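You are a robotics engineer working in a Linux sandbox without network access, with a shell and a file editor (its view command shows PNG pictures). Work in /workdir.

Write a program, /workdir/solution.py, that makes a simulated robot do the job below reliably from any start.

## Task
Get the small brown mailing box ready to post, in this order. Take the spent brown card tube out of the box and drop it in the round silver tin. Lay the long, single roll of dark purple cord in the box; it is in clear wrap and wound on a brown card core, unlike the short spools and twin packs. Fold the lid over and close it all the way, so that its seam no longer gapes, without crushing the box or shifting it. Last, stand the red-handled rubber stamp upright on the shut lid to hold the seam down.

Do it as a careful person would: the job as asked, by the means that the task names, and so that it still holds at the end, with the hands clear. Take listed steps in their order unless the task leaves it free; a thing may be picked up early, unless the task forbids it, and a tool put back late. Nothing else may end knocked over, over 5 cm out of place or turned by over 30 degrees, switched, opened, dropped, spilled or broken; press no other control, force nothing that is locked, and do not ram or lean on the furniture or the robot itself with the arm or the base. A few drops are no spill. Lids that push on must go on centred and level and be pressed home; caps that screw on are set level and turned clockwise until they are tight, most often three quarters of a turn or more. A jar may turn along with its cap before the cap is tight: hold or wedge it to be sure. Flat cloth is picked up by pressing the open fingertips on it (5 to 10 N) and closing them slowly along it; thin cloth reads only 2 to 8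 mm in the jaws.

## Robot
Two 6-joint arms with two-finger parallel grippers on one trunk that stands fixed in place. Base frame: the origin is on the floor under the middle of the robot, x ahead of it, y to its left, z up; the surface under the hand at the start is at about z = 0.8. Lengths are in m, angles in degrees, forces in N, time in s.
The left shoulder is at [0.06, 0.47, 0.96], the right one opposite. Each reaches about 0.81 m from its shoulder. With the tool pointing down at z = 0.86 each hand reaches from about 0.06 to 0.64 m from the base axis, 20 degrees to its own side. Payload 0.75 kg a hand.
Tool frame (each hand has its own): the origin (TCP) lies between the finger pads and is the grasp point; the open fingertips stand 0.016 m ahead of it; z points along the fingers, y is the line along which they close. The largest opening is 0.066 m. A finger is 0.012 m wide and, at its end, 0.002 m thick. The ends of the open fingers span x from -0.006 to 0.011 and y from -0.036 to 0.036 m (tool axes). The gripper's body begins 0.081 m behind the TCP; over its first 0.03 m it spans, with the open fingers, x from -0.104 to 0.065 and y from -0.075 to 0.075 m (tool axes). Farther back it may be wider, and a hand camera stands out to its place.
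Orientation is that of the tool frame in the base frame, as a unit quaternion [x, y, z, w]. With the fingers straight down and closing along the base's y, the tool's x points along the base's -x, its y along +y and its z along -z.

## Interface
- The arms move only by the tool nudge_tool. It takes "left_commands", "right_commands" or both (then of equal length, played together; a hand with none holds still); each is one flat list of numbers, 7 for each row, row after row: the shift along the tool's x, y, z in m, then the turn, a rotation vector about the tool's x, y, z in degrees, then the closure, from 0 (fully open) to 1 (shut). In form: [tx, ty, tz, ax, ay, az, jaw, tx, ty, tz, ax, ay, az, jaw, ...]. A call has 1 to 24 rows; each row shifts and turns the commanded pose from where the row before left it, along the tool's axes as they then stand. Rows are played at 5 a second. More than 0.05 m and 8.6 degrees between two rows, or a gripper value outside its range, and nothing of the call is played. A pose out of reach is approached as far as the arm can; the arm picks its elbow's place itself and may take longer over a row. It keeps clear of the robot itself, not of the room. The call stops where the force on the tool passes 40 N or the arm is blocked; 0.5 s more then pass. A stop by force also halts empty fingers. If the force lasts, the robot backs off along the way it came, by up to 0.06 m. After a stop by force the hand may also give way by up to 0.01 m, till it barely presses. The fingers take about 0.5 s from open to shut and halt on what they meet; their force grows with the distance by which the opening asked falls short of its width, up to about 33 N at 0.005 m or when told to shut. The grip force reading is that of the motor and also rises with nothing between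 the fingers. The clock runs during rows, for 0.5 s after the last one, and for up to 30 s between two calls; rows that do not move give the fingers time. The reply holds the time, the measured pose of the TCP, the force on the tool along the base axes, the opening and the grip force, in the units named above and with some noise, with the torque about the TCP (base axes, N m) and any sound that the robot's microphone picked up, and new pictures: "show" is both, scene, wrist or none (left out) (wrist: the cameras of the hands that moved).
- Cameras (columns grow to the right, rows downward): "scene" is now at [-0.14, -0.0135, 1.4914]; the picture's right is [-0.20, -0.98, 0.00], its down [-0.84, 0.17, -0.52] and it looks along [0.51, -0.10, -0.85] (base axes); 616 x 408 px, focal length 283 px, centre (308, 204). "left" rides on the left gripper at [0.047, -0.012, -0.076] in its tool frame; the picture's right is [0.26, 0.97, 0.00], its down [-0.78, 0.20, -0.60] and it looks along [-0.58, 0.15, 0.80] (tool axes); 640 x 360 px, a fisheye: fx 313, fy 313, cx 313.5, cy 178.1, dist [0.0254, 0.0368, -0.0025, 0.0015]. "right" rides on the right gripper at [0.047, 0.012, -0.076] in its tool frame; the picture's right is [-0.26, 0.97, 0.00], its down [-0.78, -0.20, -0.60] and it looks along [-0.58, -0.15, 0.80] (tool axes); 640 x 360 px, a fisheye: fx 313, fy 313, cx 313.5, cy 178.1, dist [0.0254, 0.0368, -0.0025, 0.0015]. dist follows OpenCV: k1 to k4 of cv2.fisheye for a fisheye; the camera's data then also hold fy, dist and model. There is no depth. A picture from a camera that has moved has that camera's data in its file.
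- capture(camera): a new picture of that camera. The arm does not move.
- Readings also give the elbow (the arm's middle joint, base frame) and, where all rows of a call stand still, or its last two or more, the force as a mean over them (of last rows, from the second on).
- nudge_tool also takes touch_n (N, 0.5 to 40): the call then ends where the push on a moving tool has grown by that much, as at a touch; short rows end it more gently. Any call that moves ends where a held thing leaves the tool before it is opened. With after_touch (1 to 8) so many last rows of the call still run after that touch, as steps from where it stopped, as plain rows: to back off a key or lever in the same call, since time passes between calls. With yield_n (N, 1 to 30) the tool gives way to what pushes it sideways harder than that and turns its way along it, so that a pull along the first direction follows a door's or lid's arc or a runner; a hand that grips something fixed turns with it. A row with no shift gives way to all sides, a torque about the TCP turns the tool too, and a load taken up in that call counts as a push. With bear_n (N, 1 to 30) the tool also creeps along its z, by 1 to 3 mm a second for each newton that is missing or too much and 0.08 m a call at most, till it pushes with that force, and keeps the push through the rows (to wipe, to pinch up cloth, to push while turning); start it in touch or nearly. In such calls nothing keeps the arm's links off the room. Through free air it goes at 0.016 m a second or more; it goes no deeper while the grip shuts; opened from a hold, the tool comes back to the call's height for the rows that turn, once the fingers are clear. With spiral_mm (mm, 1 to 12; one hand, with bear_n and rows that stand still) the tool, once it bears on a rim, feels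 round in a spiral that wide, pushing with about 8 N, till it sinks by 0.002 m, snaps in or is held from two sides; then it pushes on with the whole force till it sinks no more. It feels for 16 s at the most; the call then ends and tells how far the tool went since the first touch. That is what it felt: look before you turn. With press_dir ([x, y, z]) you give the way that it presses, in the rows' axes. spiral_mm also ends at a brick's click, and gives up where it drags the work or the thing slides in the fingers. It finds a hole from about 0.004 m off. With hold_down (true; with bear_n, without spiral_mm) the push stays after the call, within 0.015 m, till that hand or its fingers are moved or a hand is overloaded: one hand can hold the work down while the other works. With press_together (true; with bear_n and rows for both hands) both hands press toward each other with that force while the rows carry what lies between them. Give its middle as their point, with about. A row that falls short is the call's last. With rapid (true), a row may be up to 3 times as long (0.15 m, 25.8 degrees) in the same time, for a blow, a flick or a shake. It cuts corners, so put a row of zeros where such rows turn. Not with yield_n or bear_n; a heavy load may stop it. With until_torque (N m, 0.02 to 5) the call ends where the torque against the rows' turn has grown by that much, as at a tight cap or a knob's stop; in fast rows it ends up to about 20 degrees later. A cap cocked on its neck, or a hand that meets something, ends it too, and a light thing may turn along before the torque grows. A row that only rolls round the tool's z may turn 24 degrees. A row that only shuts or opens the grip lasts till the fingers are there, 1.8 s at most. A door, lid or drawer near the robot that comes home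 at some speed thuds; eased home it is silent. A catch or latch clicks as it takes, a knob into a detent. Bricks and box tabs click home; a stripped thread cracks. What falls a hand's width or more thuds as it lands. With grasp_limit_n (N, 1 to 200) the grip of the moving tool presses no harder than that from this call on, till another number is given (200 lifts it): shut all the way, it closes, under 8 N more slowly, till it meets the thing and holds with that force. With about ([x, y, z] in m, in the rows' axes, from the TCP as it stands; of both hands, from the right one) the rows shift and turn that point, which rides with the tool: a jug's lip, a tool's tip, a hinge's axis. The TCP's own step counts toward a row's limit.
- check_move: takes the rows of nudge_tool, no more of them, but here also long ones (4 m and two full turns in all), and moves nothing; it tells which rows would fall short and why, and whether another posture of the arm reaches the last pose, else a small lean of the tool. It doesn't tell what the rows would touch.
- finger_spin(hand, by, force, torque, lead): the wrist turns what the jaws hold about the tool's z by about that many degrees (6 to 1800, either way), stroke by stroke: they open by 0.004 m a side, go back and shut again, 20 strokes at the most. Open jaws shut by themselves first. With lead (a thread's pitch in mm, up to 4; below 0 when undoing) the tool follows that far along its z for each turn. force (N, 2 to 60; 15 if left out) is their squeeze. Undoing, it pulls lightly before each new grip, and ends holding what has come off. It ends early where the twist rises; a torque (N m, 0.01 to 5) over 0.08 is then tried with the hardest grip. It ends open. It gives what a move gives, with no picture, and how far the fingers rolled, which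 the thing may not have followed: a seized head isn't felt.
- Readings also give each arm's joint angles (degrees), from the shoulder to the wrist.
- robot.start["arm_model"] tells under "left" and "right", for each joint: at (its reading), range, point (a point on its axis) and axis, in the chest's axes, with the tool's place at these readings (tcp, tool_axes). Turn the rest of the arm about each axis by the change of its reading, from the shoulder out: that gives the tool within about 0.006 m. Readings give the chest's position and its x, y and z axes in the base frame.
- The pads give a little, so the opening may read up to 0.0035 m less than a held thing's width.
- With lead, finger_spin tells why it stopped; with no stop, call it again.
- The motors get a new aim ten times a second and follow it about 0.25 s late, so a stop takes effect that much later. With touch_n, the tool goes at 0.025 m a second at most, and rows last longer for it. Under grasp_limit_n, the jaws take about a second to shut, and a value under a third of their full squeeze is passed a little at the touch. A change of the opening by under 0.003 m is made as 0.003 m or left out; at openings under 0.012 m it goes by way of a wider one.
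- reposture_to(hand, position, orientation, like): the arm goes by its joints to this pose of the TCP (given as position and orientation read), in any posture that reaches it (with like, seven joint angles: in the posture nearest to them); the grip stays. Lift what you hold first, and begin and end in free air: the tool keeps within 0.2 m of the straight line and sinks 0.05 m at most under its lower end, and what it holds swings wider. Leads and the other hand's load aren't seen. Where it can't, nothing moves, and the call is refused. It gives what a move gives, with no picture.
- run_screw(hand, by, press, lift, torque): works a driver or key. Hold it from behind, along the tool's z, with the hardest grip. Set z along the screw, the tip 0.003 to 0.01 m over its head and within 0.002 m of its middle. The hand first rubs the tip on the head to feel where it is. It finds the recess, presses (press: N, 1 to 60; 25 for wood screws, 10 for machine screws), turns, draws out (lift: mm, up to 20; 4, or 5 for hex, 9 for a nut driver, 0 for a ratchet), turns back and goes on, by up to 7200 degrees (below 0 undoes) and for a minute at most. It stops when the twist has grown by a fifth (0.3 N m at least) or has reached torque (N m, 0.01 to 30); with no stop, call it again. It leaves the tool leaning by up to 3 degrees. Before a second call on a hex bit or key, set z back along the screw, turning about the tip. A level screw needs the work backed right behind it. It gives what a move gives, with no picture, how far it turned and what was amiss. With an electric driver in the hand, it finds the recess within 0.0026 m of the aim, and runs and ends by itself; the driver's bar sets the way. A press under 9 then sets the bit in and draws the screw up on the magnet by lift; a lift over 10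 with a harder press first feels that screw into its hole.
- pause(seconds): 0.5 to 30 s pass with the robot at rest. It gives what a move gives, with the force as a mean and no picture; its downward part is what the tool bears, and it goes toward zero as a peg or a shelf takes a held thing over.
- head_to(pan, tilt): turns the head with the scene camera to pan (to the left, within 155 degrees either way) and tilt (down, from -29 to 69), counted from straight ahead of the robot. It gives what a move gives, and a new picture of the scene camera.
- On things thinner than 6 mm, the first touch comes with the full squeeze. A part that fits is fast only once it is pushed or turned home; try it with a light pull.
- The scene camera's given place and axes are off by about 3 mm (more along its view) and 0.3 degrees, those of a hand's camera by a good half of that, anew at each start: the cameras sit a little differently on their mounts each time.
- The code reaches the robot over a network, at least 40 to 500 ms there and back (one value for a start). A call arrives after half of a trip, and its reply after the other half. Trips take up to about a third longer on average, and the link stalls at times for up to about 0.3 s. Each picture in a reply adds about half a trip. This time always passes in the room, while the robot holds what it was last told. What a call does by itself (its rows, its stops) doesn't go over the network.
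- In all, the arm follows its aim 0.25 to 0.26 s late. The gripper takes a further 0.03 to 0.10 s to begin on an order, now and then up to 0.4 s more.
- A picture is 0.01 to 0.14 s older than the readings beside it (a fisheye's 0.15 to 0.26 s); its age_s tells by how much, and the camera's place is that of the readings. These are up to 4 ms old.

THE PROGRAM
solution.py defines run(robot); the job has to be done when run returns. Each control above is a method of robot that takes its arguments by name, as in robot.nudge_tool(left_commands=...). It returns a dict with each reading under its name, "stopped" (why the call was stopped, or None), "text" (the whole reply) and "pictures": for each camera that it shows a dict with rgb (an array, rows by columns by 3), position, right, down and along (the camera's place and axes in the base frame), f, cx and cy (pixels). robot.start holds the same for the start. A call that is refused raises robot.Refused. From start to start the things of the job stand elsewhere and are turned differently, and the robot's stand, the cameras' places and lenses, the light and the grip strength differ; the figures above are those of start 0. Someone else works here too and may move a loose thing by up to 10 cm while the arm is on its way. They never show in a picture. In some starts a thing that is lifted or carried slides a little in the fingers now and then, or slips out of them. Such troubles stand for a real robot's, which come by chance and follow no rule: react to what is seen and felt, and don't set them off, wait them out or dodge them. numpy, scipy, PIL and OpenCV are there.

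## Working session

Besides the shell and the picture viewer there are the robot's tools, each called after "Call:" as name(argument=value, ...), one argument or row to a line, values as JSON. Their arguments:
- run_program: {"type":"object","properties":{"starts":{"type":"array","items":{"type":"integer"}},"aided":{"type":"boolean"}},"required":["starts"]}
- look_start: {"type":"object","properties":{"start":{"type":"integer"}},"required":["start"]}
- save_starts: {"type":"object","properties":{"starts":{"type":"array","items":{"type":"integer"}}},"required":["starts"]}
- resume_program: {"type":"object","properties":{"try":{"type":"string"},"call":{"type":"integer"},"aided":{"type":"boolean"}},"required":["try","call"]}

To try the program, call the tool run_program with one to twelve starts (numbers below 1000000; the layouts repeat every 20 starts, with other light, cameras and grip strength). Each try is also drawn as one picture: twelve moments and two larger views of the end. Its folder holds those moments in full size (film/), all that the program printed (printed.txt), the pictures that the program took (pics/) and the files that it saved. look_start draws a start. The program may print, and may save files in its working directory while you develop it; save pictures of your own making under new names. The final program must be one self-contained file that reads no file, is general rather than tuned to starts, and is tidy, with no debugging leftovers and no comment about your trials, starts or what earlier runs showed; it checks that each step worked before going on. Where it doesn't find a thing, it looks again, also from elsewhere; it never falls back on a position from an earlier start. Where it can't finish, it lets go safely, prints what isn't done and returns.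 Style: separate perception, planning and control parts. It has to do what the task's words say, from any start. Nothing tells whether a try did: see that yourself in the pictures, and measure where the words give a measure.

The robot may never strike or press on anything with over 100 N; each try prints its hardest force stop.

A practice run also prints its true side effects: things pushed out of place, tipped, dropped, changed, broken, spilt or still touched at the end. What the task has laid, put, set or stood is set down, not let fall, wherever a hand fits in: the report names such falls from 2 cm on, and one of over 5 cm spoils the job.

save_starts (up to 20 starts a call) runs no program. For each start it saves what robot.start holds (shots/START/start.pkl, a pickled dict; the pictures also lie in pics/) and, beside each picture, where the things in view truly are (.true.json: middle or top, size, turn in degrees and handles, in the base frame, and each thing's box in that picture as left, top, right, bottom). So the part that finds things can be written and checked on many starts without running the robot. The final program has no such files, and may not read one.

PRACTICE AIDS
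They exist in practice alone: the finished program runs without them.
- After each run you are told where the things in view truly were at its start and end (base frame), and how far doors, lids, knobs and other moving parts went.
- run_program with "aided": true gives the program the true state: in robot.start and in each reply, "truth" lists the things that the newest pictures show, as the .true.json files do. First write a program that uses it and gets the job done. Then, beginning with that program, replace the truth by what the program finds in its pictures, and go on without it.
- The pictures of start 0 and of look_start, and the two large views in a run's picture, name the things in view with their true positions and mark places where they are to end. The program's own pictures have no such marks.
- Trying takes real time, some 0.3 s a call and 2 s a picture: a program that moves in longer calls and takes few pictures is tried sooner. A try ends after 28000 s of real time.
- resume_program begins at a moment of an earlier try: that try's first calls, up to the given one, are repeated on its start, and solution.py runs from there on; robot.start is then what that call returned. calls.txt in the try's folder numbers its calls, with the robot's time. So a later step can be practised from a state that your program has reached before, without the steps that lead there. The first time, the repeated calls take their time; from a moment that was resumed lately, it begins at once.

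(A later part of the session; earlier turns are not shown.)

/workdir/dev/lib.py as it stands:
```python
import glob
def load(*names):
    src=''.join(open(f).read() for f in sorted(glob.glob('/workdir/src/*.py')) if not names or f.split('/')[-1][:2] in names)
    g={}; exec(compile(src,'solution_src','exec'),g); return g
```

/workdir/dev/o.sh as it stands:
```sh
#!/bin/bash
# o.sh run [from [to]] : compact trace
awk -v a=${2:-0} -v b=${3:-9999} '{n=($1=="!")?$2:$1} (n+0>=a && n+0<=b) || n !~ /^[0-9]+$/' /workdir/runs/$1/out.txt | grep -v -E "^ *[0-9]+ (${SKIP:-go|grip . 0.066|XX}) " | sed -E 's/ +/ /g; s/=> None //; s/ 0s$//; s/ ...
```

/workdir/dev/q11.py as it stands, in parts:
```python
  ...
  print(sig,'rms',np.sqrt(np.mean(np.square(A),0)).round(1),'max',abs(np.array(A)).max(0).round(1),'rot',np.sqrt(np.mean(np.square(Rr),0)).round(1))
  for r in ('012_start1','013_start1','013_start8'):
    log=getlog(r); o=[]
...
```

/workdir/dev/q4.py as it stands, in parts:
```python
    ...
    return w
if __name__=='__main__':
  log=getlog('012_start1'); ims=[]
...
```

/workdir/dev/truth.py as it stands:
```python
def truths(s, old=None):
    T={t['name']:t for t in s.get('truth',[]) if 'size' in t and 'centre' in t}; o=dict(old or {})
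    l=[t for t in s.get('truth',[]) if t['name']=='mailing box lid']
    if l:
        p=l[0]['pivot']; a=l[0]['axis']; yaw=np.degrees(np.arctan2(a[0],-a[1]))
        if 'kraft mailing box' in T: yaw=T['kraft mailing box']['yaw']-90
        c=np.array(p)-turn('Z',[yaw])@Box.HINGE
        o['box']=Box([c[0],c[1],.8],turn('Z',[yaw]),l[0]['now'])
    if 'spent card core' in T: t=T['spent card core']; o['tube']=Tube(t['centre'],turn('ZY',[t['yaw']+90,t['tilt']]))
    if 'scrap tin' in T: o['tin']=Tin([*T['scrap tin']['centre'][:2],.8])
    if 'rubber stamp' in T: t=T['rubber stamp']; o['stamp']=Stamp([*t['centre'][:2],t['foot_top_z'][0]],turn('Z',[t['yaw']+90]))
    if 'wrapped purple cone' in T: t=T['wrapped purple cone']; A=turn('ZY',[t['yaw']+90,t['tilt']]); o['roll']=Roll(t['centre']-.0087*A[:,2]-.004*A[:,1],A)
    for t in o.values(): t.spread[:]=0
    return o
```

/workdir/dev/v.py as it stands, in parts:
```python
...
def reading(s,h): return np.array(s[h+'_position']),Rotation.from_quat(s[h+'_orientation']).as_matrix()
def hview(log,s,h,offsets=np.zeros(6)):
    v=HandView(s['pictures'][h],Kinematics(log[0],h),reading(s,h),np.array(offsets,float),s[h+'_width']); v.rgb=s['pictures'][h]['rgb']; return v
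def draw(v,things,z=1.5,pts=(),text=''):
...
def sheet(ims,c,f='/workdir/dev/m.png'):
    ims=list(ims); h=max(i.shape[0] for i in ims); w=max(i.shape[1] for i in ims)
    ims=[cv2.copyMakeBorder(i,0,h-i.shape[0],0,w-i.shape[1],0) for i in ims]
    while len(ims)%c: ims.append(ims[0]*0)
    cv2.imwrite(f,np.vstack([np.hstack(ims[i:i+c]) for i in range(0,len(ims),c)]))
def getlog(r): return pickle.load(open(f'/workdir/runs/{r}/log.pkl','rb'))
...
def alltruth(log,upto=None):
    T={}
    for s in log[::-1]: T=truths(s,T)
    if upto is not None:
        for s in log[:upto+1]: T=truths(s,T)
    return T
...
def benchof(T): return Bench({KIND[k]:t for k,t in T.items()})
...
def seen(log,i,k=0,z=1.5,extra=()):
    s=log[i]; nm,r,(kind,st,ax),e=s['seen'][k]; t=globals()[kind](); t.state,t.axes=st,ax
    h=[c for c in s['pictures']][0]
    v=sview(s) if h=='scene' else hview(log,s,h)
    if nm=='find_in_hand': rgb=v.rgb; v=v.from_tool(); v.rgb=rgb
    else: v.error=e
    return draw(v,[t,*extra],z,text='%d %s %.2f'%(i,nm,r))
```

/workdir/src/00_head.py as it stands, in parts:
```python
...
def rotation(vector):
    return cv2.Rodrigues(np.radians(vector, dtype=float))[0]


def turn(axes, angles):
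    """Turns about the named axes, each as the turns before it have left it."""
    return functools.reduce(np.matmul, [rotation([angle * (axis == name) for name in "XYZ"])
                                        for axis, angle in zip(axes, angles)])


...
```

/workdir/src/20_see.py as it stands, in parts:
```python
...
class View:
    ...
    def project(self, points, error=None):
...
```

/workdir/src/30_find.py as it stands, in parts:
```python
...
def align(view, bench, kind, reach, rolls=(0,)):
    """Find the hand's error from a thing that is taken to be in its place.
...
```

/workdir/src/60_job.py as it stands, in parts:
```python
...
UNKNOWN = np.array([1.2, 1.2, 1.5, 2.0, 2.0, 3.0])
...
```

```bash
cd /workdir && sed -i 's#s/0\\.(\[0-9\])/.\\1/g;#s/([^0-9])0\\.([0-9])/\\1.\\2/g;#' dev/o.sh && cat dev/o.sh | tail -1 | cut -c150- && SKIP='go|grip . 0.066|XX|grip \w+ 0.066' bash dev/o.sh 014_start22 25 52
```

```text
:-go|grip . 0.066|XX}) " | sed -E 's/ +/ /g; s/=> None //; s/ 0s$//; s/\[ /[/g; s/ \]/]/g; s/([^0-9])0\.([0-9])/\1.\2/g; s/\. / /g; s/\.\]/]/g; s/left/L/g; s/right/R/g' | cut -c1-170
 26 align => S(.78 Tin[.301 -.2068 .8] z[-0 0 1]) d[0 -0 -1] e[.4 .3 -.2 -.5 .4 1.1]
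 26 find => S(.84 Tube[.2956 -.2122 .8251] z[-0 -0 1]) d[-0 -0 -0] e[.4 .3 -.2 -.5 .4 1.1] 1s
 27 travel R ([.22 -.45 1.05] <0,0,0>)
 28 travel L ([.383 .13 .976] <-89,20,0>)
 30 align => S(.97 Box[.3856 -.0002] yaw -.0 lid 110.0) d[8 11 2] e[2.1 -.8 1.1 -1.2 -.5 -.6] 1s
 31 travel L ([.409 .167 .915] <0,-10,0>)
 32 find => S(.74 Roll[.4419 .1848 .815] z[1 -0 -0]) d[0 -0 1] e[2.1 -.9 1 -1.1 -.5 -.6] 1s
 32 plan_move => T(10.5 L ([.44 .185 .826] <0,10,0>) -> ([.383 .002 .83] <-89,10,-8>) Box) 1s
 33 travel L ([.433 .185 .865] <0,10,0>)
 34 settle L ([.433 .185 .865] <0,10,0>) .004 => True at [.4331 .1848 .8628] w.066 F[14 -13 -2]
 35 align => S(.78 Roll[.4425 .1848 .815] z[1 .02 -0]) d[-5 -2 2] e[1.6 -1.2 1.1 -1.6 .3 -.3]
 38 settle L ([.436 .185 .85] <0,10,0>) => True at [.4352 .1841 .8509] w.066 F[3 -2 5]
 40 bear_down L .029 3 at [.4449 .1827 .8217] w.066 F[-4 2 9]
 40 feel_floor L .8 => True at [.4449 .1827 .8182] w.066 F[-4 2 9]
 42 grip L 0 12.000 at [.4376 .187 .8178] w.043 F[7 -6 -0]
 43 rise L .025 => True at [.4343 .1893 .8341] w.043 F[-2 4 -11]
 43 pick L Roll ([.44 .185 .826] <0,10,0>) .007 => True
 44 travel L ([.382 .004 .886] <-89,9,-8>)
 45 find_in_hand Roll[-.0038 -0 .0035] z[-.99 -0 .16] => S(.76 Roll[-.0077 -.0041 .0077] z[-.99 -.01 .15])
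 45 align => S(.22 Box[.3861 -.0007] yaw -.6 lid 110.0) d[-5 2 2] e[2 -1.1 1.3 -1.7 .8 -.4]
 46 find => S(.90 Box[.3735 -.0135] yaw -.3 lid 110.5)
 46 unmoved Box => False
 47 travel L ([.386 .13 .976] <-90,20,0>)
 48 find_in_hand Roll[-.0077 -.0041 .0077] z[-.99 -.01 .15] => S(.64 Roll[-.0073 -.0038 .0071] z[-.99 .01 .15])
 48 align => S(.31 Box[.3856 -.0001] yaw -.2 lid 110.7) d[-3 -4 -1] e[1.7 -.7 1.2 -1.6 -.8 -.3]
 49 find => S(.91 Box[.3728 -.0131] yaw .1 lid 110.9) 1s
 50 travel L ([.373 .117 .976] <-90,20,0>)
 51 find_in_hand Roll[-.0073 -.0038 .0071] z[-.99 .01 .15] => S(.76 Roll[.0028 -.0063 -.0011] z[-.99 .02 .17])
 51 align => S(.22 Box[.3728 -.0131] yaw .1 lid 109.7) d[-1 0 -1] e[2.1 -.8 1.2 -1.1 -.4 -.4]
 52 find => S(.97 Box[.3759 -.0116] yaw .5 lid 111.1) 1s
Stopped: the mailing box is nowhere to be seen.
Not done: lay the roll of cord in the box; close the lid; stand the stamp on the lid.
```

```bash
cd /workdir && SKIP='go|grip \w+ 0.066' bash dev/o.sh 014_start23 28 52
```

```text
 28 align => S(.75 Tin[.4498 -.2883 .8] z[0 -0 1]) d[-0 1 2] e[.9 .3 -.8 -.3 1.3 2]
 28 find => S(.91 Tube[.4394 -.2876 .825] z[-0 -0 1]) d[-0 -0 -0] e[.9 .3 -.8 -.3 1.3 2] 1s
 29 travel R ([.22 -.45 1.05] <0,0,0>)
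 30 travel L ([.384 .137 .976] <-90,20,0>)
 32 align => S(.94 Box[.3841 .0065] yaw 1.1 lid 110.5) d[6 18 -0] e[1.8 -.6 .5 1.1 1.6 .4] 1s
 33 travel L ([.409 .176 .915] <0,-10,0>)
 34 find => S(.81 Roll[.4388 .1856 .8149] z[1 .01 -0]) d[1 -0 1] e[1.8 -.7 .5 1.2 1.5 .4] 1s
 34 plan_move => T(9.3 L ([.437 .186 .826] <1,10,0>) -> ([.382 .008 .83] <-88,10,-8>) Box) 1s
 35 travel L ([.43 .186 .865] <1,10,0>)
 36 settle L ([.43 .186 .865] <1,10,0>) .004 => True at [.4307 .1847 .8636] w.066 F[1 -1 -9]
 37 align => S(.93 Roll[.4389 .1857 .8149] z[1 .01 -0]) d[-0 -2 1] e[1.7 -.7 .5 .9 1.4 .4]
 39 settle L ([.433 .186 .85] <1,10,0>) => True at [.4331 .1862 .8519] w.066 F[3 -3 7]
 41 bear_down L .029 3 at [.4411 .1826 .8217] w.066 F[-5 4 8]
 41 feel_floor L .8 => True at [.4411 .1826 .8183] w.066 F[-5 4 8]
 43 grip L 0 12.000 at [.4346 .1865 .8181] w.043 F[9 -10 -0]
 44 rise L .025 => True at [.4325 .1885 .8338] w.043 F[-1 2 -10]
 44 pick L Roll ([.437 .186 .826] <1,10,0>) .007 => True
 45 travel L ([.38 .011 .886] <-88,9,-8>)
 46 find_in_hand Roll[-.0036 -0 .0039] z[-.99 -0 .16] => S(.78 Roll[-.0105 -.0058 .0107] z[-.99 -.01 .17])
 46 align => S(.20 Box[.3843 .0066] yaw 1.3 lid 110.5) d[-5 -2 -2] e[1.6 -.4 .7 .4 1.9 .5]
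 47 find => S(.82 Box[.3752 -.0016] yaw 2.3 lid 111.3)
 47 unmoved Box => False
 48 travel L ([.382 .137 .976] <-89,20,0>)
 49 find_in_hand Roll[-.0105 -.0058 .0107] z[-.99 -.01 .17] => S(.83 Roll[-.001 -.0075 .0029] z[-.98 .03 .18])
 49 align => S(.13 Box[.3841 .0065] yaw 1.1 lid 110.8) d[-0 0 0] e[1.8 -.6 .5 1.1 1.7 .4]
 50 find => S(.77 Box[.3744 -.0014] yaw 2.1 lid 111.1) 1s
 51 travel L ([.37 .129 .976] <-88,20,0>)
 52 find_in_hand Roll[-.001 -.0075 .0029] z[-.98 .03 .18] => S(.87 Roll[-.0007 -.008 .0018] z[-.98 .03 .2])
 52 align => S(.14 Box[.3744 -.0014] yaw 2.0 lid 110.7) d[-3 1 0] e[1.7 -.8 .7 1.1 2.1 .6]
Stopped: the mailing box is nowhere to be seen.
Not done: lay the roll of cord in the box; close the lid; stand the stamp on the lid.
```

```bash
cd /workdir/dev && cat >> v.py <<'E'
def ang(x): return '<%d,%d,%d>'%tuple(np.round(Rotation.from_matrix(x@np.diag([-1.,1,-1])).as_euler('ZYX',degrees=True)*[1,-1,1]))
def rowsof(log,i,h):
    p=reading(log[i-1],h); out=[]
    for r in np.reshape(log[i]['call'][1][h+'_commands'],(-1,7)): p=(p[0]+p[1]@r[:3],p[1]@rotation(r[3:6])); out.append(p)
    return out
E
cat > q13.py <<'E'
from v import *
for r,i in (('014_start22',44),('014_start23',45)):
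  log=getlog(r); print(reading(log[i-1],'left')[0],reading(log[i],'left')[0])
  print(' '.join('%s%s'%(p[0].round(3),ang(p[1])) for p in rowsof(log,i,'left')[::2]))
  for j in (i-2,i+1,i+2):
    print(j,[(t['name'],t.get('centre'),t.get('yaw'),t.get('tilt')) for t in log[j].get('truth',[]) if t['name'] in('wrapped purple cone','kraft mailing box')])
log=getlog('014_start22')
sheet([seen(log,32,0,1),seen(log,35,0,1),seen(log,45,0,1),seen(log,48,1,1)],2)
E
python3 q13.py; ls ../runs/014_start22/film
```

```text
[0.4332 0.1782 0.8334] [ 0.3678 -0.0043  0.8806]
[0.432 0.179 0.846]<-3,9,3> [0.432 0.179 0.876]<-3,9,3> [0.432 0.179 0.891]<-3,9,3> [0.428 0.151 0.879]<-15,5,3> [0.423 0.123 0.879]<-27,3,2> [0.416 0.096 0.878]<-40,2,0> [0.407 0.069 0.877]<-52,2,-3> [0.395 0.043 0.876]<-65,3,-5> [0.381 0.018 0.876]<-78,5,-7> [ 0.365 -0.005  0.875]<-92,8,-9>
42 [('wrapped purple cone', [0.444, 0.174, 0.815], -90.0, 91), ('kraft mailing box', [0.376, -0.012, 0.821], 90.0, 0)]
45 [('wrapped purple cone', [0.366, -0.014, 0.881], -180.0, 92), ('kraft mailing box', [0.376, -0.012, 0.821], 90.0, 0)]
46 [('wrapped purple cone', [0.366, -0.014, 0.881], -180.0, 92), ('kraft mailing box', [0.376, -0.012, 0.821], 90.0, 0)]
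[0.4267 0.1717 0.8338] [ 0.3655 -0.0069  0.8888]
[0.426 0.172 0.846]<-1,9,0> [0.426 0.172 0.876]<-2,9,0> [0.426 0.171 0.891]<-2,9,0> [0.42  0.142 0.879]<-15,5,1> [0.415 0.114 0.879]<-28,4,-1> [0.407 0.085 0.878]<-41,3,-3> [0.397 0.057 0.878]<-54,4,-5> [0.385 0.031 0.878]<-68,6,-7> [0.37  0.006 0.877]<-82,8,-9> [ 0.36  -0.003  0.862]<-89,10,-10>
43 [('wrapped purple cone', [0.444, 0.171, 0.815], -88.0, 91), ('kraft mailing box', [0.38, -0.008, 0.821], 91.0, 0)]
46 [('wrapped purple cone', [0.367, -0.017, 0.884], -178.0, 92), ('kraft mailing box', [0.38, -0.008, 0.821], 91.0, 0)]
47 [('wrapped purple cone', [0.367, -0.017, 0.883], -178.0, 92), ('kraft mailing box', [0.38, -0.008, 0.821], 91.0, 0)]
00_0s.png
01_9s.png
02_38s.png
03_50s.png
04_62s.png
05_79s.png
06_96s.png
07_108s.png
08_116s.png
09_127s.png
10_141s.png
11_154s.png
```

```bash
cd /workdir/dev && cat > hist.py <<'E'
from v import *
N={'kraft mailing box':'box','spent card core':'tube','scrap tin':'tin','rubber stamp':'stamp','wrapped purple cone':'roll'}
def hist(r,only=None):
    log=getlog(r); last={}; out=[]
    for i,s in enumerate(log):
        for t in s.get('truth',[]):
            if t['name'] in N and 'centre' in t: n=N[t['name']]; v=np.r_[np.array(t['centre'])*1e3,t['yaw'],t['tilt']]
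            elif t['name']=='mailing box lid': n='lid'; v=np.array([t['now']])
            else: continue
            if only and n not in only: continue
            if n not in last or (abs(v-last[n][1])[:3]).max()>1.5: out.append('%s%s %s %s'%('%d-'%last[n][0] if n in last else '',i,n,v.round().astype(int))) if n in last else 0; last[n]=[i,v]
            else: last[n][0]=i
    print(r,re.sub(r' +',' ',' | '.join(out)))
import re
if __name__=='__main__':
    for r in sys.argv[1:]: hist(r)
E
python3 hist.py 014_start22 014_start23 014_start25 014_start30 014_start35 014_start0; SKIP='go|grip \w+ 0.066' bash o.sh 014_start22 3 22
```

```text
014_start22 12-13 tube [384 -8 825 -90 0] | 12-13 box [384 -8 821 90 0] | 13-14 tube [390 -10 828 -85 15] | 13-14 box [376 -11 821 90 0] | 14-15 tube [388 -14 840 -85 16] | 15-16 tube [ 300 -217 1021 -117 20] | 16-17 tube [ 301 -218 908 -118 19] | 18-19 tube [ 303 -206 898 -117 20] | 19-20 tube [ 302 -206 890 -117 20] | 20-21 tube [ 304 -208 863 -117 20] | 21-22 tube [ 297 -213 825 -118 0] | 41-42 roll [444 174 815 -90 91] | 42-43 roll [441 176 832 -89 92] | 43-44 roll [ 366 -14 881 -180 92] | 46-47 roll [ 376 111 976 -180 81] | 49-50 roll [ 363 96 976 -180 81] | 52-53 roll [ 366 98 980 -179 81] | 55-56 roll [ 362 93 980 -180 80] | 57-58 roll [365 132 835 -91 89] | 59-60 roll [383 128 840 -91 89] | 60-61 roll [382 131 831 -91 89] | 61-62 roll [382 131 823 -91 89] | 62-63 roll [382 128 814 -89 91]
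014_start23 13-14 tube [391 2 825 -90 0] | 13-14 box [391 2 821 90 0] | 14-15 tube [385 -6 825 -89 0] | 14-15 box [385 -6 821 91 0] | 15-16 tube [387 -8 826 -86 2] | 15-16 box [380 -8 821 91 0] | 16-17 tube [384 -10 835 -86 4] | 17-18 tube [ 446 -207 958 -151 15] | 18-19 tube [ 439 -293 907 -179 16] | 20-21 tube [ 450 -293 905 -178 15] | 21-22 tube [ 449 -293 897 -178 16] | 22-23 tube [ 448 -292 849 -178 16] | 23-24 tube [ 442 -294 825 -178 0] | 42-43 roll [444 171 815 -88 91] | 43-44 roll [442 173 831 -89 92] | 44-45 roll [ 367 -17 884 -178 92] | 47-48 roll [ 377 109 967 -177 81] | 50-51 roll [ 364 101 972 -176 81] | 53-54 roll [ 365 99 977 -176 80] | 56-57 roll [ 367 100 980 -177 80] | 58-59 roll [367 137 840 -91 86] | 60-61 roll [378 134 844 -90 87] | 61-62 roll [376 138 838 -91 87] | 62-63 roll [378 136 816 -92 90]
014_start25 15-16 tube [391 98 844 -90 0] | 16-17 tube [396 5 959 -60 5] | 17-18 tube [412 -86 888 -44 14] | 19-20 tube [416 -90 898 -42 16] | 20-21 tube [415 -89 894 -42 16] | 21-22 tube [415 -90 852 -42 16] | 22-23 tube [417 -96 825 -43 0] | 37-38 roll [445 272 816 -89 91] | 38-39 roll [442 273 835 -89 92] | 39-40 roll [384 97 885 179 90] | 42-43 roll [388 67 877 180 90] | 43-44 roll [ 385 68 869 -180 90] | 44-45 roll [387 66 873 180 90] | 45-46 roll [392 77 837 170 63] | 46-47 roll [385 88 825 27 91] | 46-47 box [396 99 821 90 0] | 53-54 lid [15] | 54-55 roll [390 85 825 28 91] | 54-55 lid [10] | 54-55 box [401 96 821 90 0] | 56-57 roll [392 87 826 42 91] | 62-63 roll [396 83 826 43 91] | 62-63 lid [8] | 62-63 box [404 93 821 90 0] | 64-65 roll [395 85 826 43 91] | 64-65 box [403 95 821 90 0] | 70-71 roll [399 82 826 44 91] | 70-71 box [407 92 821 90 0]
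014_start30 11-12 tube [392 100 826 -90 6] | 12-13 tube [390 100 836 -90 7] | 13-14 tube [ 445 -139 938 -132 30] | 14-15 tube [ 443 -188 907 -142 32] | 16-17 tube [ 443 -180 900 -142 32] | 17-18 tube [ 442 -181 893 -142 32] | 18-19 tube [ 442 -181 837 -141 32] | 19-20 tube [ 447 -175 826 -144 52] | 35-36 roll [444 273 816 -90 91] | 36-37 roll [442 275 832 -90 92] | 37-38 roll [383 88 938 179 92] | 38-39 roll [384 88 883 179 92] | 40-41 roll [383 88 881 179 92] | 41-42 roll [385 65 881 180 91] | 42-43 roll [383 64 873 180 92] | 43-44 roll [391 82 837 149 63] | 45-46 roll [ 379 82 826 -170 91] | 45-46 lid [115] | 45-46 box [396 99 821 90 0]
014_start35 10-11 tube [392 51 825 -89 0] | 11-12 tube [389 49 835 -89 1] | 12-13 tube [ 297 -130 970 -135 24] | 13-14 tube [ 296 -130 905 -135 23] | 15-16 tube [ 299 -126 901 -136 23] | 16-17 tube [ 297 -128 893 -135 24] | 17-18 tube [ 296 -126 844 -135 24] | 18-19 tube [ 291 -135 825 -134 0] | 28-29 roll [493 257 814 95 91] | 29-30 roll [494 254 812 95 91] | 42-43 roll [493 259 815 95 91] | 43-44 roll [491 261 828 95 92] | 44-45 roll [465 209 965 169 98] | 45-46 roll [400 78 965 -54 92] | 46-47 roll [380 37 886 -4 93] | 48-49 roll [380 37 884 -4 93] | 49-50 roll [383 31 888 -1 92] | 50-51 roll [382 33 880 -1 92] | 51-52 roll [382 24 867 -2 89] | 51-52 box [392 47 821 90 0] | 53-54 roll [383 33 882 -1 93] | 54-55 roll [382 36 880 -1 93] | 57-58 roll [382 33 883 -1 92] | 58-59 roll [384 33 882 -1 92] | 59-60 roll [383 22 866 -1 88] | 59-60 lid [115] | 59-60 box [397 42 821 90 0] | 60-61 roll [388 35 875 -1 92] | 61-62 roll [383 34 876 -1 93] | 64-65 roll [ 383 137 933 -125 102] | 65-66 roll [387 187 958 172 117] | 68-69 roll [396 180 971 173 117] | 71-72 roll [397 183 969 173 118] | 74-75 roll [391 180 963 174 117] | 76-77 roll [402 198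 845 173 90] | 78-79 roll [402 200 844 174 90] | 79-80 roll [401 200 840 174 90] | 80-81 roll [401 199 816 174 90] | 81-82 roll [403 199 813 174 91] | 82-83 roll [401 200 814 174 91]
014_start0 6-7 tube [365 -18 825 -90 0] | 17-18 tube [365 -17 827 -93 16] | 18-19 tube [364 -17 842 -93 14] | 19-20 tube [ 444 -231 977 -77 19] | 20-21 tube [ 446 -277 910 -73 21] | 22-23 tube [ 446 -274 901 -73 21] | 23-24 tube [ 445 -273 894 -72 21] | 24-25 tube [ 446 -274 845 -73 21] | 25-26 tube [ 453 -271 825 -74 0] | 48-49 roll [444 173 815 -89 91] | 49-50 roll [442 177 831 -89 91] | 50-51 roll [385 -7 885 178 90] | 53-54 roll [ 390 -8 883 -179 91] | 54-55 roll [ 390 -9 877 -178 91] | 55-56 roll [ 389 -7 822 -179 91] | 56-57 roll [ 390 -8 818 -179 91] | 56-57 box [393 -1 821 90 0] | 65-66 lid [12] | 66-67 roll [ 392 -5 818 -179 91] | 66-67 lid [0] | 66-67 box [395 2 821 90 0] | 68-69 roll [ 392 -7 818 -179 91] | 68-69 box [395 0 821 89 0] | 83-84 stamp [ 277 -202 863 -110 2] | 84-85 stamp [410 2 900 -96 3] | 86-87 stamp [410 0 896 -95 1] | 87-88 stamp [411 0 898 -95 2] | 88-89 stamp [409 1 898 -95 1] | 89-90 stamp [411 -1 899 -95 2] | 90-91 stamp [413 2 885 -95 3] | 91-92 stamp [415 3 883 -95 0]
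 3 find => S(.90 Box[.3855 .0002] yaw .8 lid 110.8) 1s
 3 find => S(.88 Tin[.3009 -.2069 .8] z[-0 0 1])
 3 find => S(.90 Stamp[.4071 -.2751 .8] z[-0 -0 1]) 7s
 3 find => S(.72 Roll[.4271 .1671 .8151] z[1 0 -0]) 1s
 4 travel R ([.387 -.13 .976] <91,20,0>)
 6 align => S(.89 Box[.3855 .0002] yaw 1.0 lid 110.5) d[-3 0 -1] e[.5 0 -.1 -.6 .6 .4] 1s
 6 find => S(.85 Tube[.3862 .0012 .825] z[-0 .01 1]) d[-0 0 0] e[.5 0 -.1 -.6 .6 .4] 1s
 6 plan_move => T(6.3 R ([.386 .001 .837] <90,18,8>) -> ([.303 -.204 .85] <60,2,0>) Tin) 5s
 7 grip R .038 at [.3814 -.1194 .9775] w.038 F[-7 -6 -2]
 8 travel R ([.392 -.011 .875] <90,18,8>)
 8 settle R ([.392 -.011 .875] <90,18,8>) .004 => True at [.3882 -.0118 .8733] w.038 F[-14 -16 -1]
 9 align => S(.95 Tube[.386 .0007 .825] z[-0 .01 1]) d[-1 1 -3] e[.6 .3 -.1 -.7 .4 .8]
 10 settle R ([.39 -.006 .861] <90,18,8>) => True at [.3888 -.0056 .8594] w.038 F[-14 -16 1]
 12 bear_down R .032 3 at [.3889 .0081 .8224] w.038 F[3 1 8]
 12 feel_floor R .804 => True at [.3889 .0081 .8245] w.038 F[3 1 8]
 14 grip R 0 6.000 at [.3824 -.0035 .8243] w.023 F[2 4 -1]
 15 rise R .025 => True at [.3808 -.007 .8371] w.023 F[-2 -0 -8]
 15 pick R Tube ([.386 .001 .837] <90,18,8>) .007 => True
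 17 travel R ([.299 -.211 .899] <60,2,0>)
 18 find_in_hand Tube[-.0047 0 .0001] z[-.29 -0 -.96] => S(.88 Tube[.0048 -.0016 -.0073] z[-.36 -.09 -.93]) 1s
 18 align => S(.59 Tin[.3007 -.2069 .8] z[-0 0 1]) d[1 -0 0] e[.4 .2 -.3 -.6 .6 1]
 20 settle R ([.302 -.202 .886] <60,2,0>) => True at [.3004 -.2009 .8858] w.023 F[2 1 6]
 21 lower R ([.302 -.202 .857] <60,2,0>) => True
 22 grip R .035 at [.3022 -.2018 .8579] w.035 F[2 3 1]
Stopped: the mailing box is nowhere to be seen.
Not done: lay the roll of cord in the box; close the lid; stand the stamp on the lid.
```

```bash
cd /workdir/dev && export SKIP='go|grip \w+ 0.066|travel'; bash o.sh 014_start25 29 48; bash o.sh 014_start30 30 47;  bash o.sh 014_start35 37 61 | grep -v -E "find =>|unmoved"; cat > q13.py <<'E'
from v import *
ims=[]
for r in ('014_start25','014_start30','014_start35','014_start0','014_start22','014_start23'):
  log=getlog(r); i=[i for i,s in enumerate(log) for x in s.get('seen',[]) if x[0]=='find_in_hand' and x[2][0]=='Roll'][0]
  ims.append(seen(log,i,0,1))
sheet(ims,2)
E
python3 q13.py
```

```text
 29 align => S(.98 Box[.3826 .0955] yaw -.9 lid 111.2) d[-3 -3 3] e[-1.5 -.8 1 .6 -.8 -1.4]
 31 find => S(.89 Roll[.4319 .2624 .8149] z[1 0 -0]) d[1 -0 1] e[-1.5 -.9 .9 .6 -.8 -1.4] 1s
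 31 plan_move => T(7.8 L ([.431 .262 .826] <0,2,0>) -> ([.38 .096 .83] <-91,2,-8>) Box)
 32 settle L ([.43 .262 .866] <0,2,0>) .004 => True at [.4275 .2626 .8654] w.066 F[3 -0 5]
 33 align => S(.85 Roll[.432 .2623 .8149] z[1 -0 -0]) d[0 0 3] e[-1.5 -1.1 .9 .8 -.5 -1.5]
 34 settle L ([.431 .262 .851] <0,2,0>) => True at [.4297 .2618 .8513] w.066 F[-0 0 5]
 36 bear_down L .029 3 at [.4319 .2623 .8205] w.066 F[4 -2 10]
 36 feel_floor L .8 => True at [.4319 .2623 .8173] w.066 F[4 -2 10]
 38 grip L 0 12.000 at [.4302 .2636 .8195] w.044 F[-1 2 0]
 39 rise L .025 => True at [.428 .2648 .8389] w.044 F[-1 0 -9]
 39 pick L Roll ([.431 .262 .826] <0,2,0>) .007 => True
 41 find_in_hand Roll[-.0016 -0 .0046] z[-1 0 .03] => S(.78 Roll[.0287 -.0069 -.0014] z[-1 -.01 .03])
 41 align => S(.23 Box[.3825 .0953] yaw -.9 lid 111.2) d[-0 4 0] e[-1.3 -.8 1 .9 0 -1.5]
 42 find => S(.83 Box[.3826 .0944] yaw .1 lid 110.3)
 42 unmoved Box => True
 45 settle L ([.377 .067 .876] <-90,1,-8>) => True at [.3775 .0661 .8771] w.044 F[-14 16 -2]
 46 lower L ([.377 .067 .825] <-90,1,-8>) => True
 47 grip L .050 at [.376 .0658 .8265] w.050 F[-4 4 2]
 48 rise L .078 => True at [.3779 .0665 .8978] w.050 F[-1 1 -7]
 48 put L <-91,2,-8> => True 1s
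Stopped: the lid would not shut.
Not done: close the lid; stand the stamp on the lid.
 30 settle L ([.437 .274 .866] <0,2,0>) .004 => True at [.436 .2739 .8643] w.066 F[4 -1 6]
 31 align => S(.87 Roll[.439 .2742 .8149] z[1 -0 -0]) d[0 -1 2] e[.4 -1 .8 -.6 -1.9 4.2]
 32 settle L ([.438 .274 .851] <0,2,0>) => True at [.4375 .2747 .8507] w.066 F[3 -1 6]
 34 bear_down L .029 3 at [.4389 .2748 .8203] w.066 F[2 -0 10]
 34 feel_floor L .8 => True at [.4389 .2748 .8173] w.066 F[2 -0 10]
 36 grip L 0 12.000 at [.4362 .2755 .8193] w.044 F[-0 1 -0]
 37 rise L .025 => True at [.4335 .2767 .836] w.044 F[-2 1 -10]
 37 pick L Roll ([.439 .274 .826] <0,2,0>) .007 => True
 40 find_in_hand Roll[-.0027 -0 .0044] z[-1 0 .02] => S(.79 Roll[.022 -.0053 .0015] z[-1 -.01 .03])
 40 align => S(.20 Box[.3937 .1019] yaw -.5 lid 110.2) d[-3 -1 -1] e[.3 -.7 1 -.9 -1.8 4.4]
 41 find => S(.80 Box[.3937 .102] yaw .6 lid 111.2)
 41 unmoved Box => True
 43 settle L ([.391 .08 .879] <-90,1,-8>) => True at [.3897 .08 .8788] w.043 F[4 -3 6]
! 44 stopped in row 9 (L hand): the held thing L the tool; the commanded pose is now the measured one []
 45 lower L ([.391 .08 .825] <-90,1,-8>) => True
 46 grip L .050 at [.391 .0789 .8262] w.049 F[1 -2 1]
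 47 rise L .078 => True at [.39 .0808 .8975] w.050 F[-1 1 -9]
 47 put L <-91,2,-8> => True 1s
Stopped: the roll of cord is nowhere to be seen.
Not done: lay the roll of cord in the box; close the lid; stand the stamp on the lid.
 37 settle L ([.481 .263 .866] <-172,-6,0>) .004 => True at [.4816 .2629 .8657] w.066 F[-2 0 3]
 38 align => S(.74 Roll[.4868 .264 .815] z[.99 .14 0]) d[-0 -1 1] e[1.8 -.5 .8 -3.5 -1.9 1.2]
 39 settle L ([.483 .263 .851] <-172,-6,0>) => True at [.4819 .2627 .8521] w.066 F[2 -2 5]
 41 bear_down L .029 3 at [.4864 .265 .816] w.065 F[-2 0 11]
 41 feel_floor L .8 => True at [.4864 .265 .8173] w.065 F[-2 0 11]
 43 grip L 0 12.000 at [.4855 .2639 .8212] w.044 F[-8 6 1]
 44 rise L .025 => True at [.4825 .2646 .8338] w.044 F[-0 1 -9]
 44 pick L Roll ([.486 .264 .826] <-172,-6,0>) .009 => True
 48 find_in_hand Roll[.0006 0 .0063] z[1 -0 .1] => S(.96 Roll[-.0009 -.0077 .0063] z[.99 .04 .11])
 48 align => S(.37 Box[.3948 .0524] yaw -.8 lid 108.7) d[-4 -2 2] e[1.4 -.5 .5 -3.5 -1.3 .6]
 51 settle L ([.392 .051 .885] <92,-6,8>) => True at [.3913 .052 .8836] w.044 F[2 -3 4]
! 52 stopped in row 10 (L hand): the force on the tool passed its limit at 47 N (the readings are from after the stop); the commanded pose is now the measured one []
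 54 lower L ([.392 .051 .826] <92,-6,8>) => False
 56 find_in_hand Roll[-.0009 -.0077 .0063] z[.99 .04 .11] => S(1.00 Roll[-.0009 -.0077 .006] z[.99 .04 .12])
 56 align => S(.43 Box[.3952 .0517] yaw -1.0 lid 108.7) d[-5 -1 3] e[1.7 -.7 .8 -4.1 -1 .9]
 59 settle L ([.392 .051 .884] <93,-7,8>) => True at [.3931 .0511 .8856] w.044 F[15 -17 -1]
 61 lower L ([.392 .051 .826] <93,-7,8>) => False
Stopped: the mailing box is nowhere to be seen.
Not done: lay the roll of cord in the box; close the lid; stand the stamp on the lid.
```

View /workdir/dev/m.png

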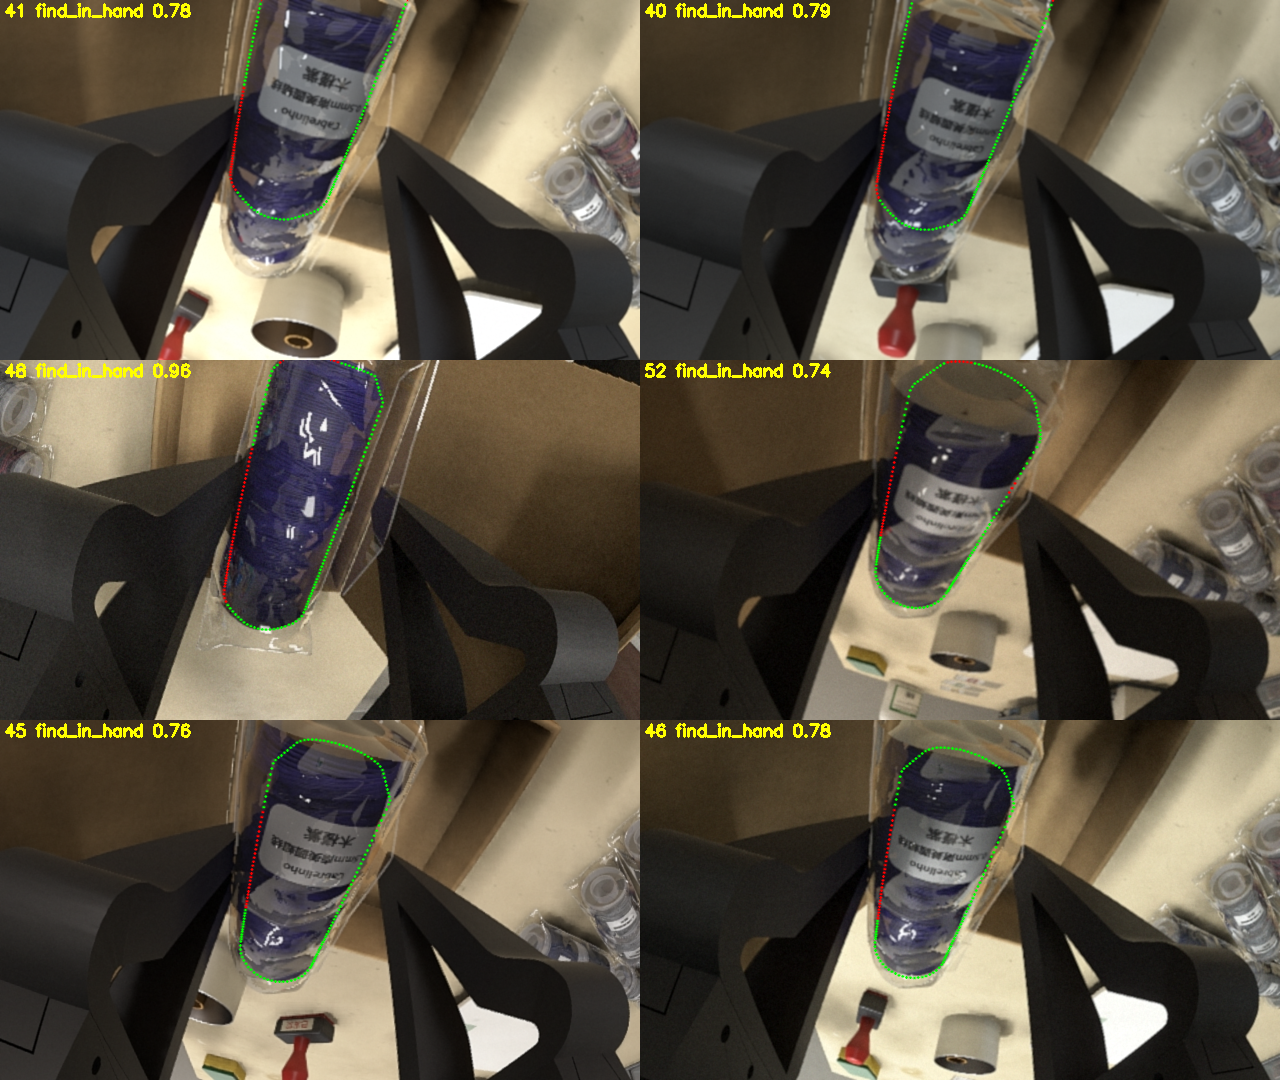

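```bash
cd /workdir/dev && cat > q14.py <<'E'
from v import *
ims=[]
for r in ('014_start25','014_start30','014_start35','014_start0','013_start8','013_start1'):
  log=getlog(r); I=[i for i,s in enumerate(log) for x in s.get('seen',[]) if x[0]=='find' and x[2] and x[2][0]=='Roll' and 'left' in s['pictures']]
  j=[i for i,s in enumerate(log) for x in s.get('seen',[]) if x[0]=='align' and x[2] and x[2][0]=='Box' and 'left' in s['pictures']][0]
  v=hview(log,log[j],'left'); v.spread=UNKNOWN; e=align(v,benchof(alltruth(log,j)),Box,.03,(-4,0,4)).error
  i=I[1] if r in('014_start35','013_start1') else I[0]
  v=hview(log,log[i],'left',e); t=[t for t in log[i]['truth'] if t['name']=='wrapped purple cone'][0]; 
  if r[-2:]=='25': print(t)
  c=np.array(t['centre']); A=turn('Z',[t['yaw']+90])
  z=2.2; im=draw(v,[],z)
  for dx in (-.054,0,.054):
    for h,col in ((0,(0,255,0)),(-.015,(255,0,0))):
      p=(v.project(c+np.array([[dx,-.023,h],[dx,.023,h]])@A.T)+.5)*z; cv2.line(im,tuple(p[0].astype(int)),tuple(p[1].astype(int)),col,1)
  m=((v.project(c)+.5)*z).astype(int); im=cv2.copyMakeBorder(im,300,300,300,300,0)[m[1]:m[1]+560,m[0]+130:m[0]+470].copy(); cv2.putText(im,'%s %d'%(r[4:],i),(4,16),0,.55,(0,0,255),2); ims.append(im)
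sheet(ims,3)
E
python3 q14.py
```

```text
{'name': 'wrapped purple cone', 'centre': [0.444, 0.276, 0.815], 'size': [0.046, 0.033, 0.108], 'yaw': -90.0, 'tilt': 91, 'foot_top_z': [0.798, 0.833]}
```

View /workdir/dev/m.png

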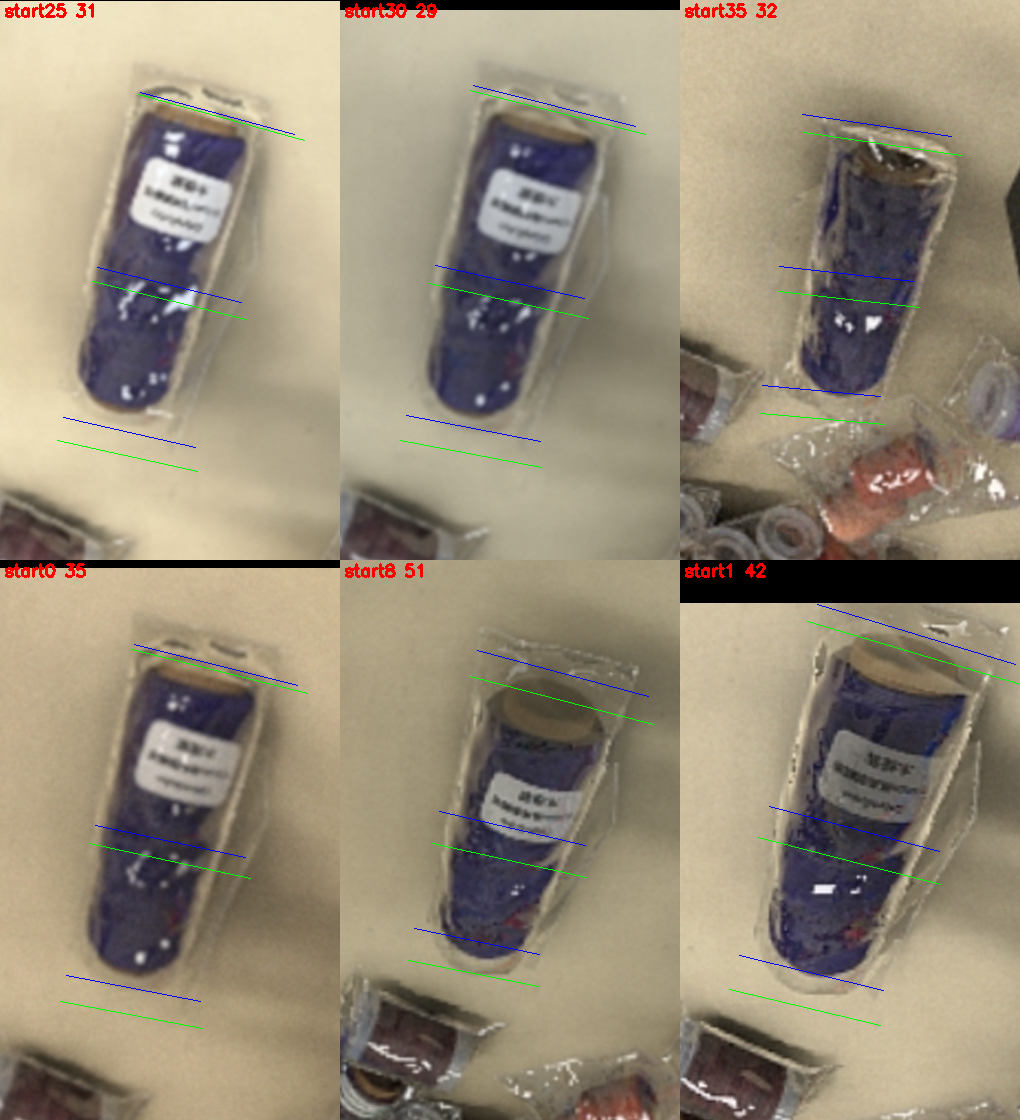

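```bash
cd /workdir/dev && cat > q15.py <<'E'
from v import *
log=getlog('014_start35')
for i in (48,50,51,52,53,54,58,59,60,61):
    s=log[i]; c=s['call']; p=reading(s,'left'); print(i,c[0][:5],{k:(len(v)//7 if 'commands' in k else np.round(v,2)) for k,v in c[1].items() if k!='show'},p[0],ang(p[1]),s['left_force'],s['left_joint angles'],s['clock'])
ims=[cv2.imread(f)[:, :] for f in sorted(__import__('glob').glob('/workdir/runs/014_start35/film/*'))]
print([f[-11:] for f in sorted(__import__('glob').glob('/workdir/runs/014_start35/film/*'))],ims[0].shape)
sheet([cv2.resize(i,None,fx=.8,fy=.8) for i in ims[6:10]],2)
E
python3 q15.py
```

```text
48 nudge {'left_commands': 1} [0.3823 0.0552 0.8876] <88,-2,7> [2.8, -2.0, 5.0] [49.7, 41.3, 0.0, 60.4, 6.5, 81.7, 136.8] 127.4
50 nudge {'left_commands': 1} [0.3852 0.0497 0.89  ] <90,-3,6> [-13.6, 16.1, -0.8] [49.7, 41.6, 0.0, 59.4, 6.9, 81.2, 138.9] 129.9
51 nudge {'left_commands': 2} [0.3837 0.052  0.882 ] <91,-2,7> [1.5, -2.8, 4.0] [49.7, 41.6, 0.0, 60.9, 6.9, 80.0, 139.2] 130.8
52 nudge {'left_commands': 10} [0.3841 0.043  0.868 ] <89,-5,6> [-3.2, 3.0, -1.2] [49.8, 42.1, 0.0, 62.8, 8.5, 75.2, 136.7] 133.4
53 pause {'seconds': np.float64(1.0)} [0.3843 0.0432 0.8682] <89,-5,6> [-3.2, 3.8, -0.7] [49.8, 42.1, 0.0, 62.8, 8.4, 75.2, 136.7] 135.0
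54 nudge {'left_commands': 3} [0.3854 0.0513 0.8843] <91,-2,7> [-2.0, 1.9, -8.0] [49.7, 42.1, 0.0, 59.4, 6.5, 81.4, 139.2] 136.1
58 nudge {'left_commands': 1} [0.3834 0.0516 0.8855] <91,-3,7> [14.5, -17.1, -2.0] [49.7, 41.4, 0.0, 60.6, 7.1, 80.4, 139.4] 141.0
59 nudge {'left_commands': 1} [0.3854 0.051  0.8839] <91,-3,6> [14.8, -17.4, -0.8] [49.5, 41.3, 0.0, 61.1, 7.2, 79.4, 139.2] 141.9
60 nudge {'left_commands': 10} [0.3852 0.0403 0.8664] <91,-7,6> [3.8, -4.9, 36.0] [49.6, 41.6, 0.0, 64.1, 9.3, 72.9, 137.2] 144.5
61 nudge {'left_commands': 3} [0.3894 0.053  0.8777] <91,-3,6> [-12.4, 13.2, -2.5] [49.4, 42.0, 0.0, 60.9, 6.3, 79.0, 139.2] 145.6
['m/00_0s.png', '/01_26s.png', '/02_40s.png', '/03_60s.png', '/04_80s.png', '05_101s.png', '06_118s.png', '07_136s.png', '08_148s.png', '09_161s.png', '10_172s.png', '11_191s.png'] (400, 640, 3)
```

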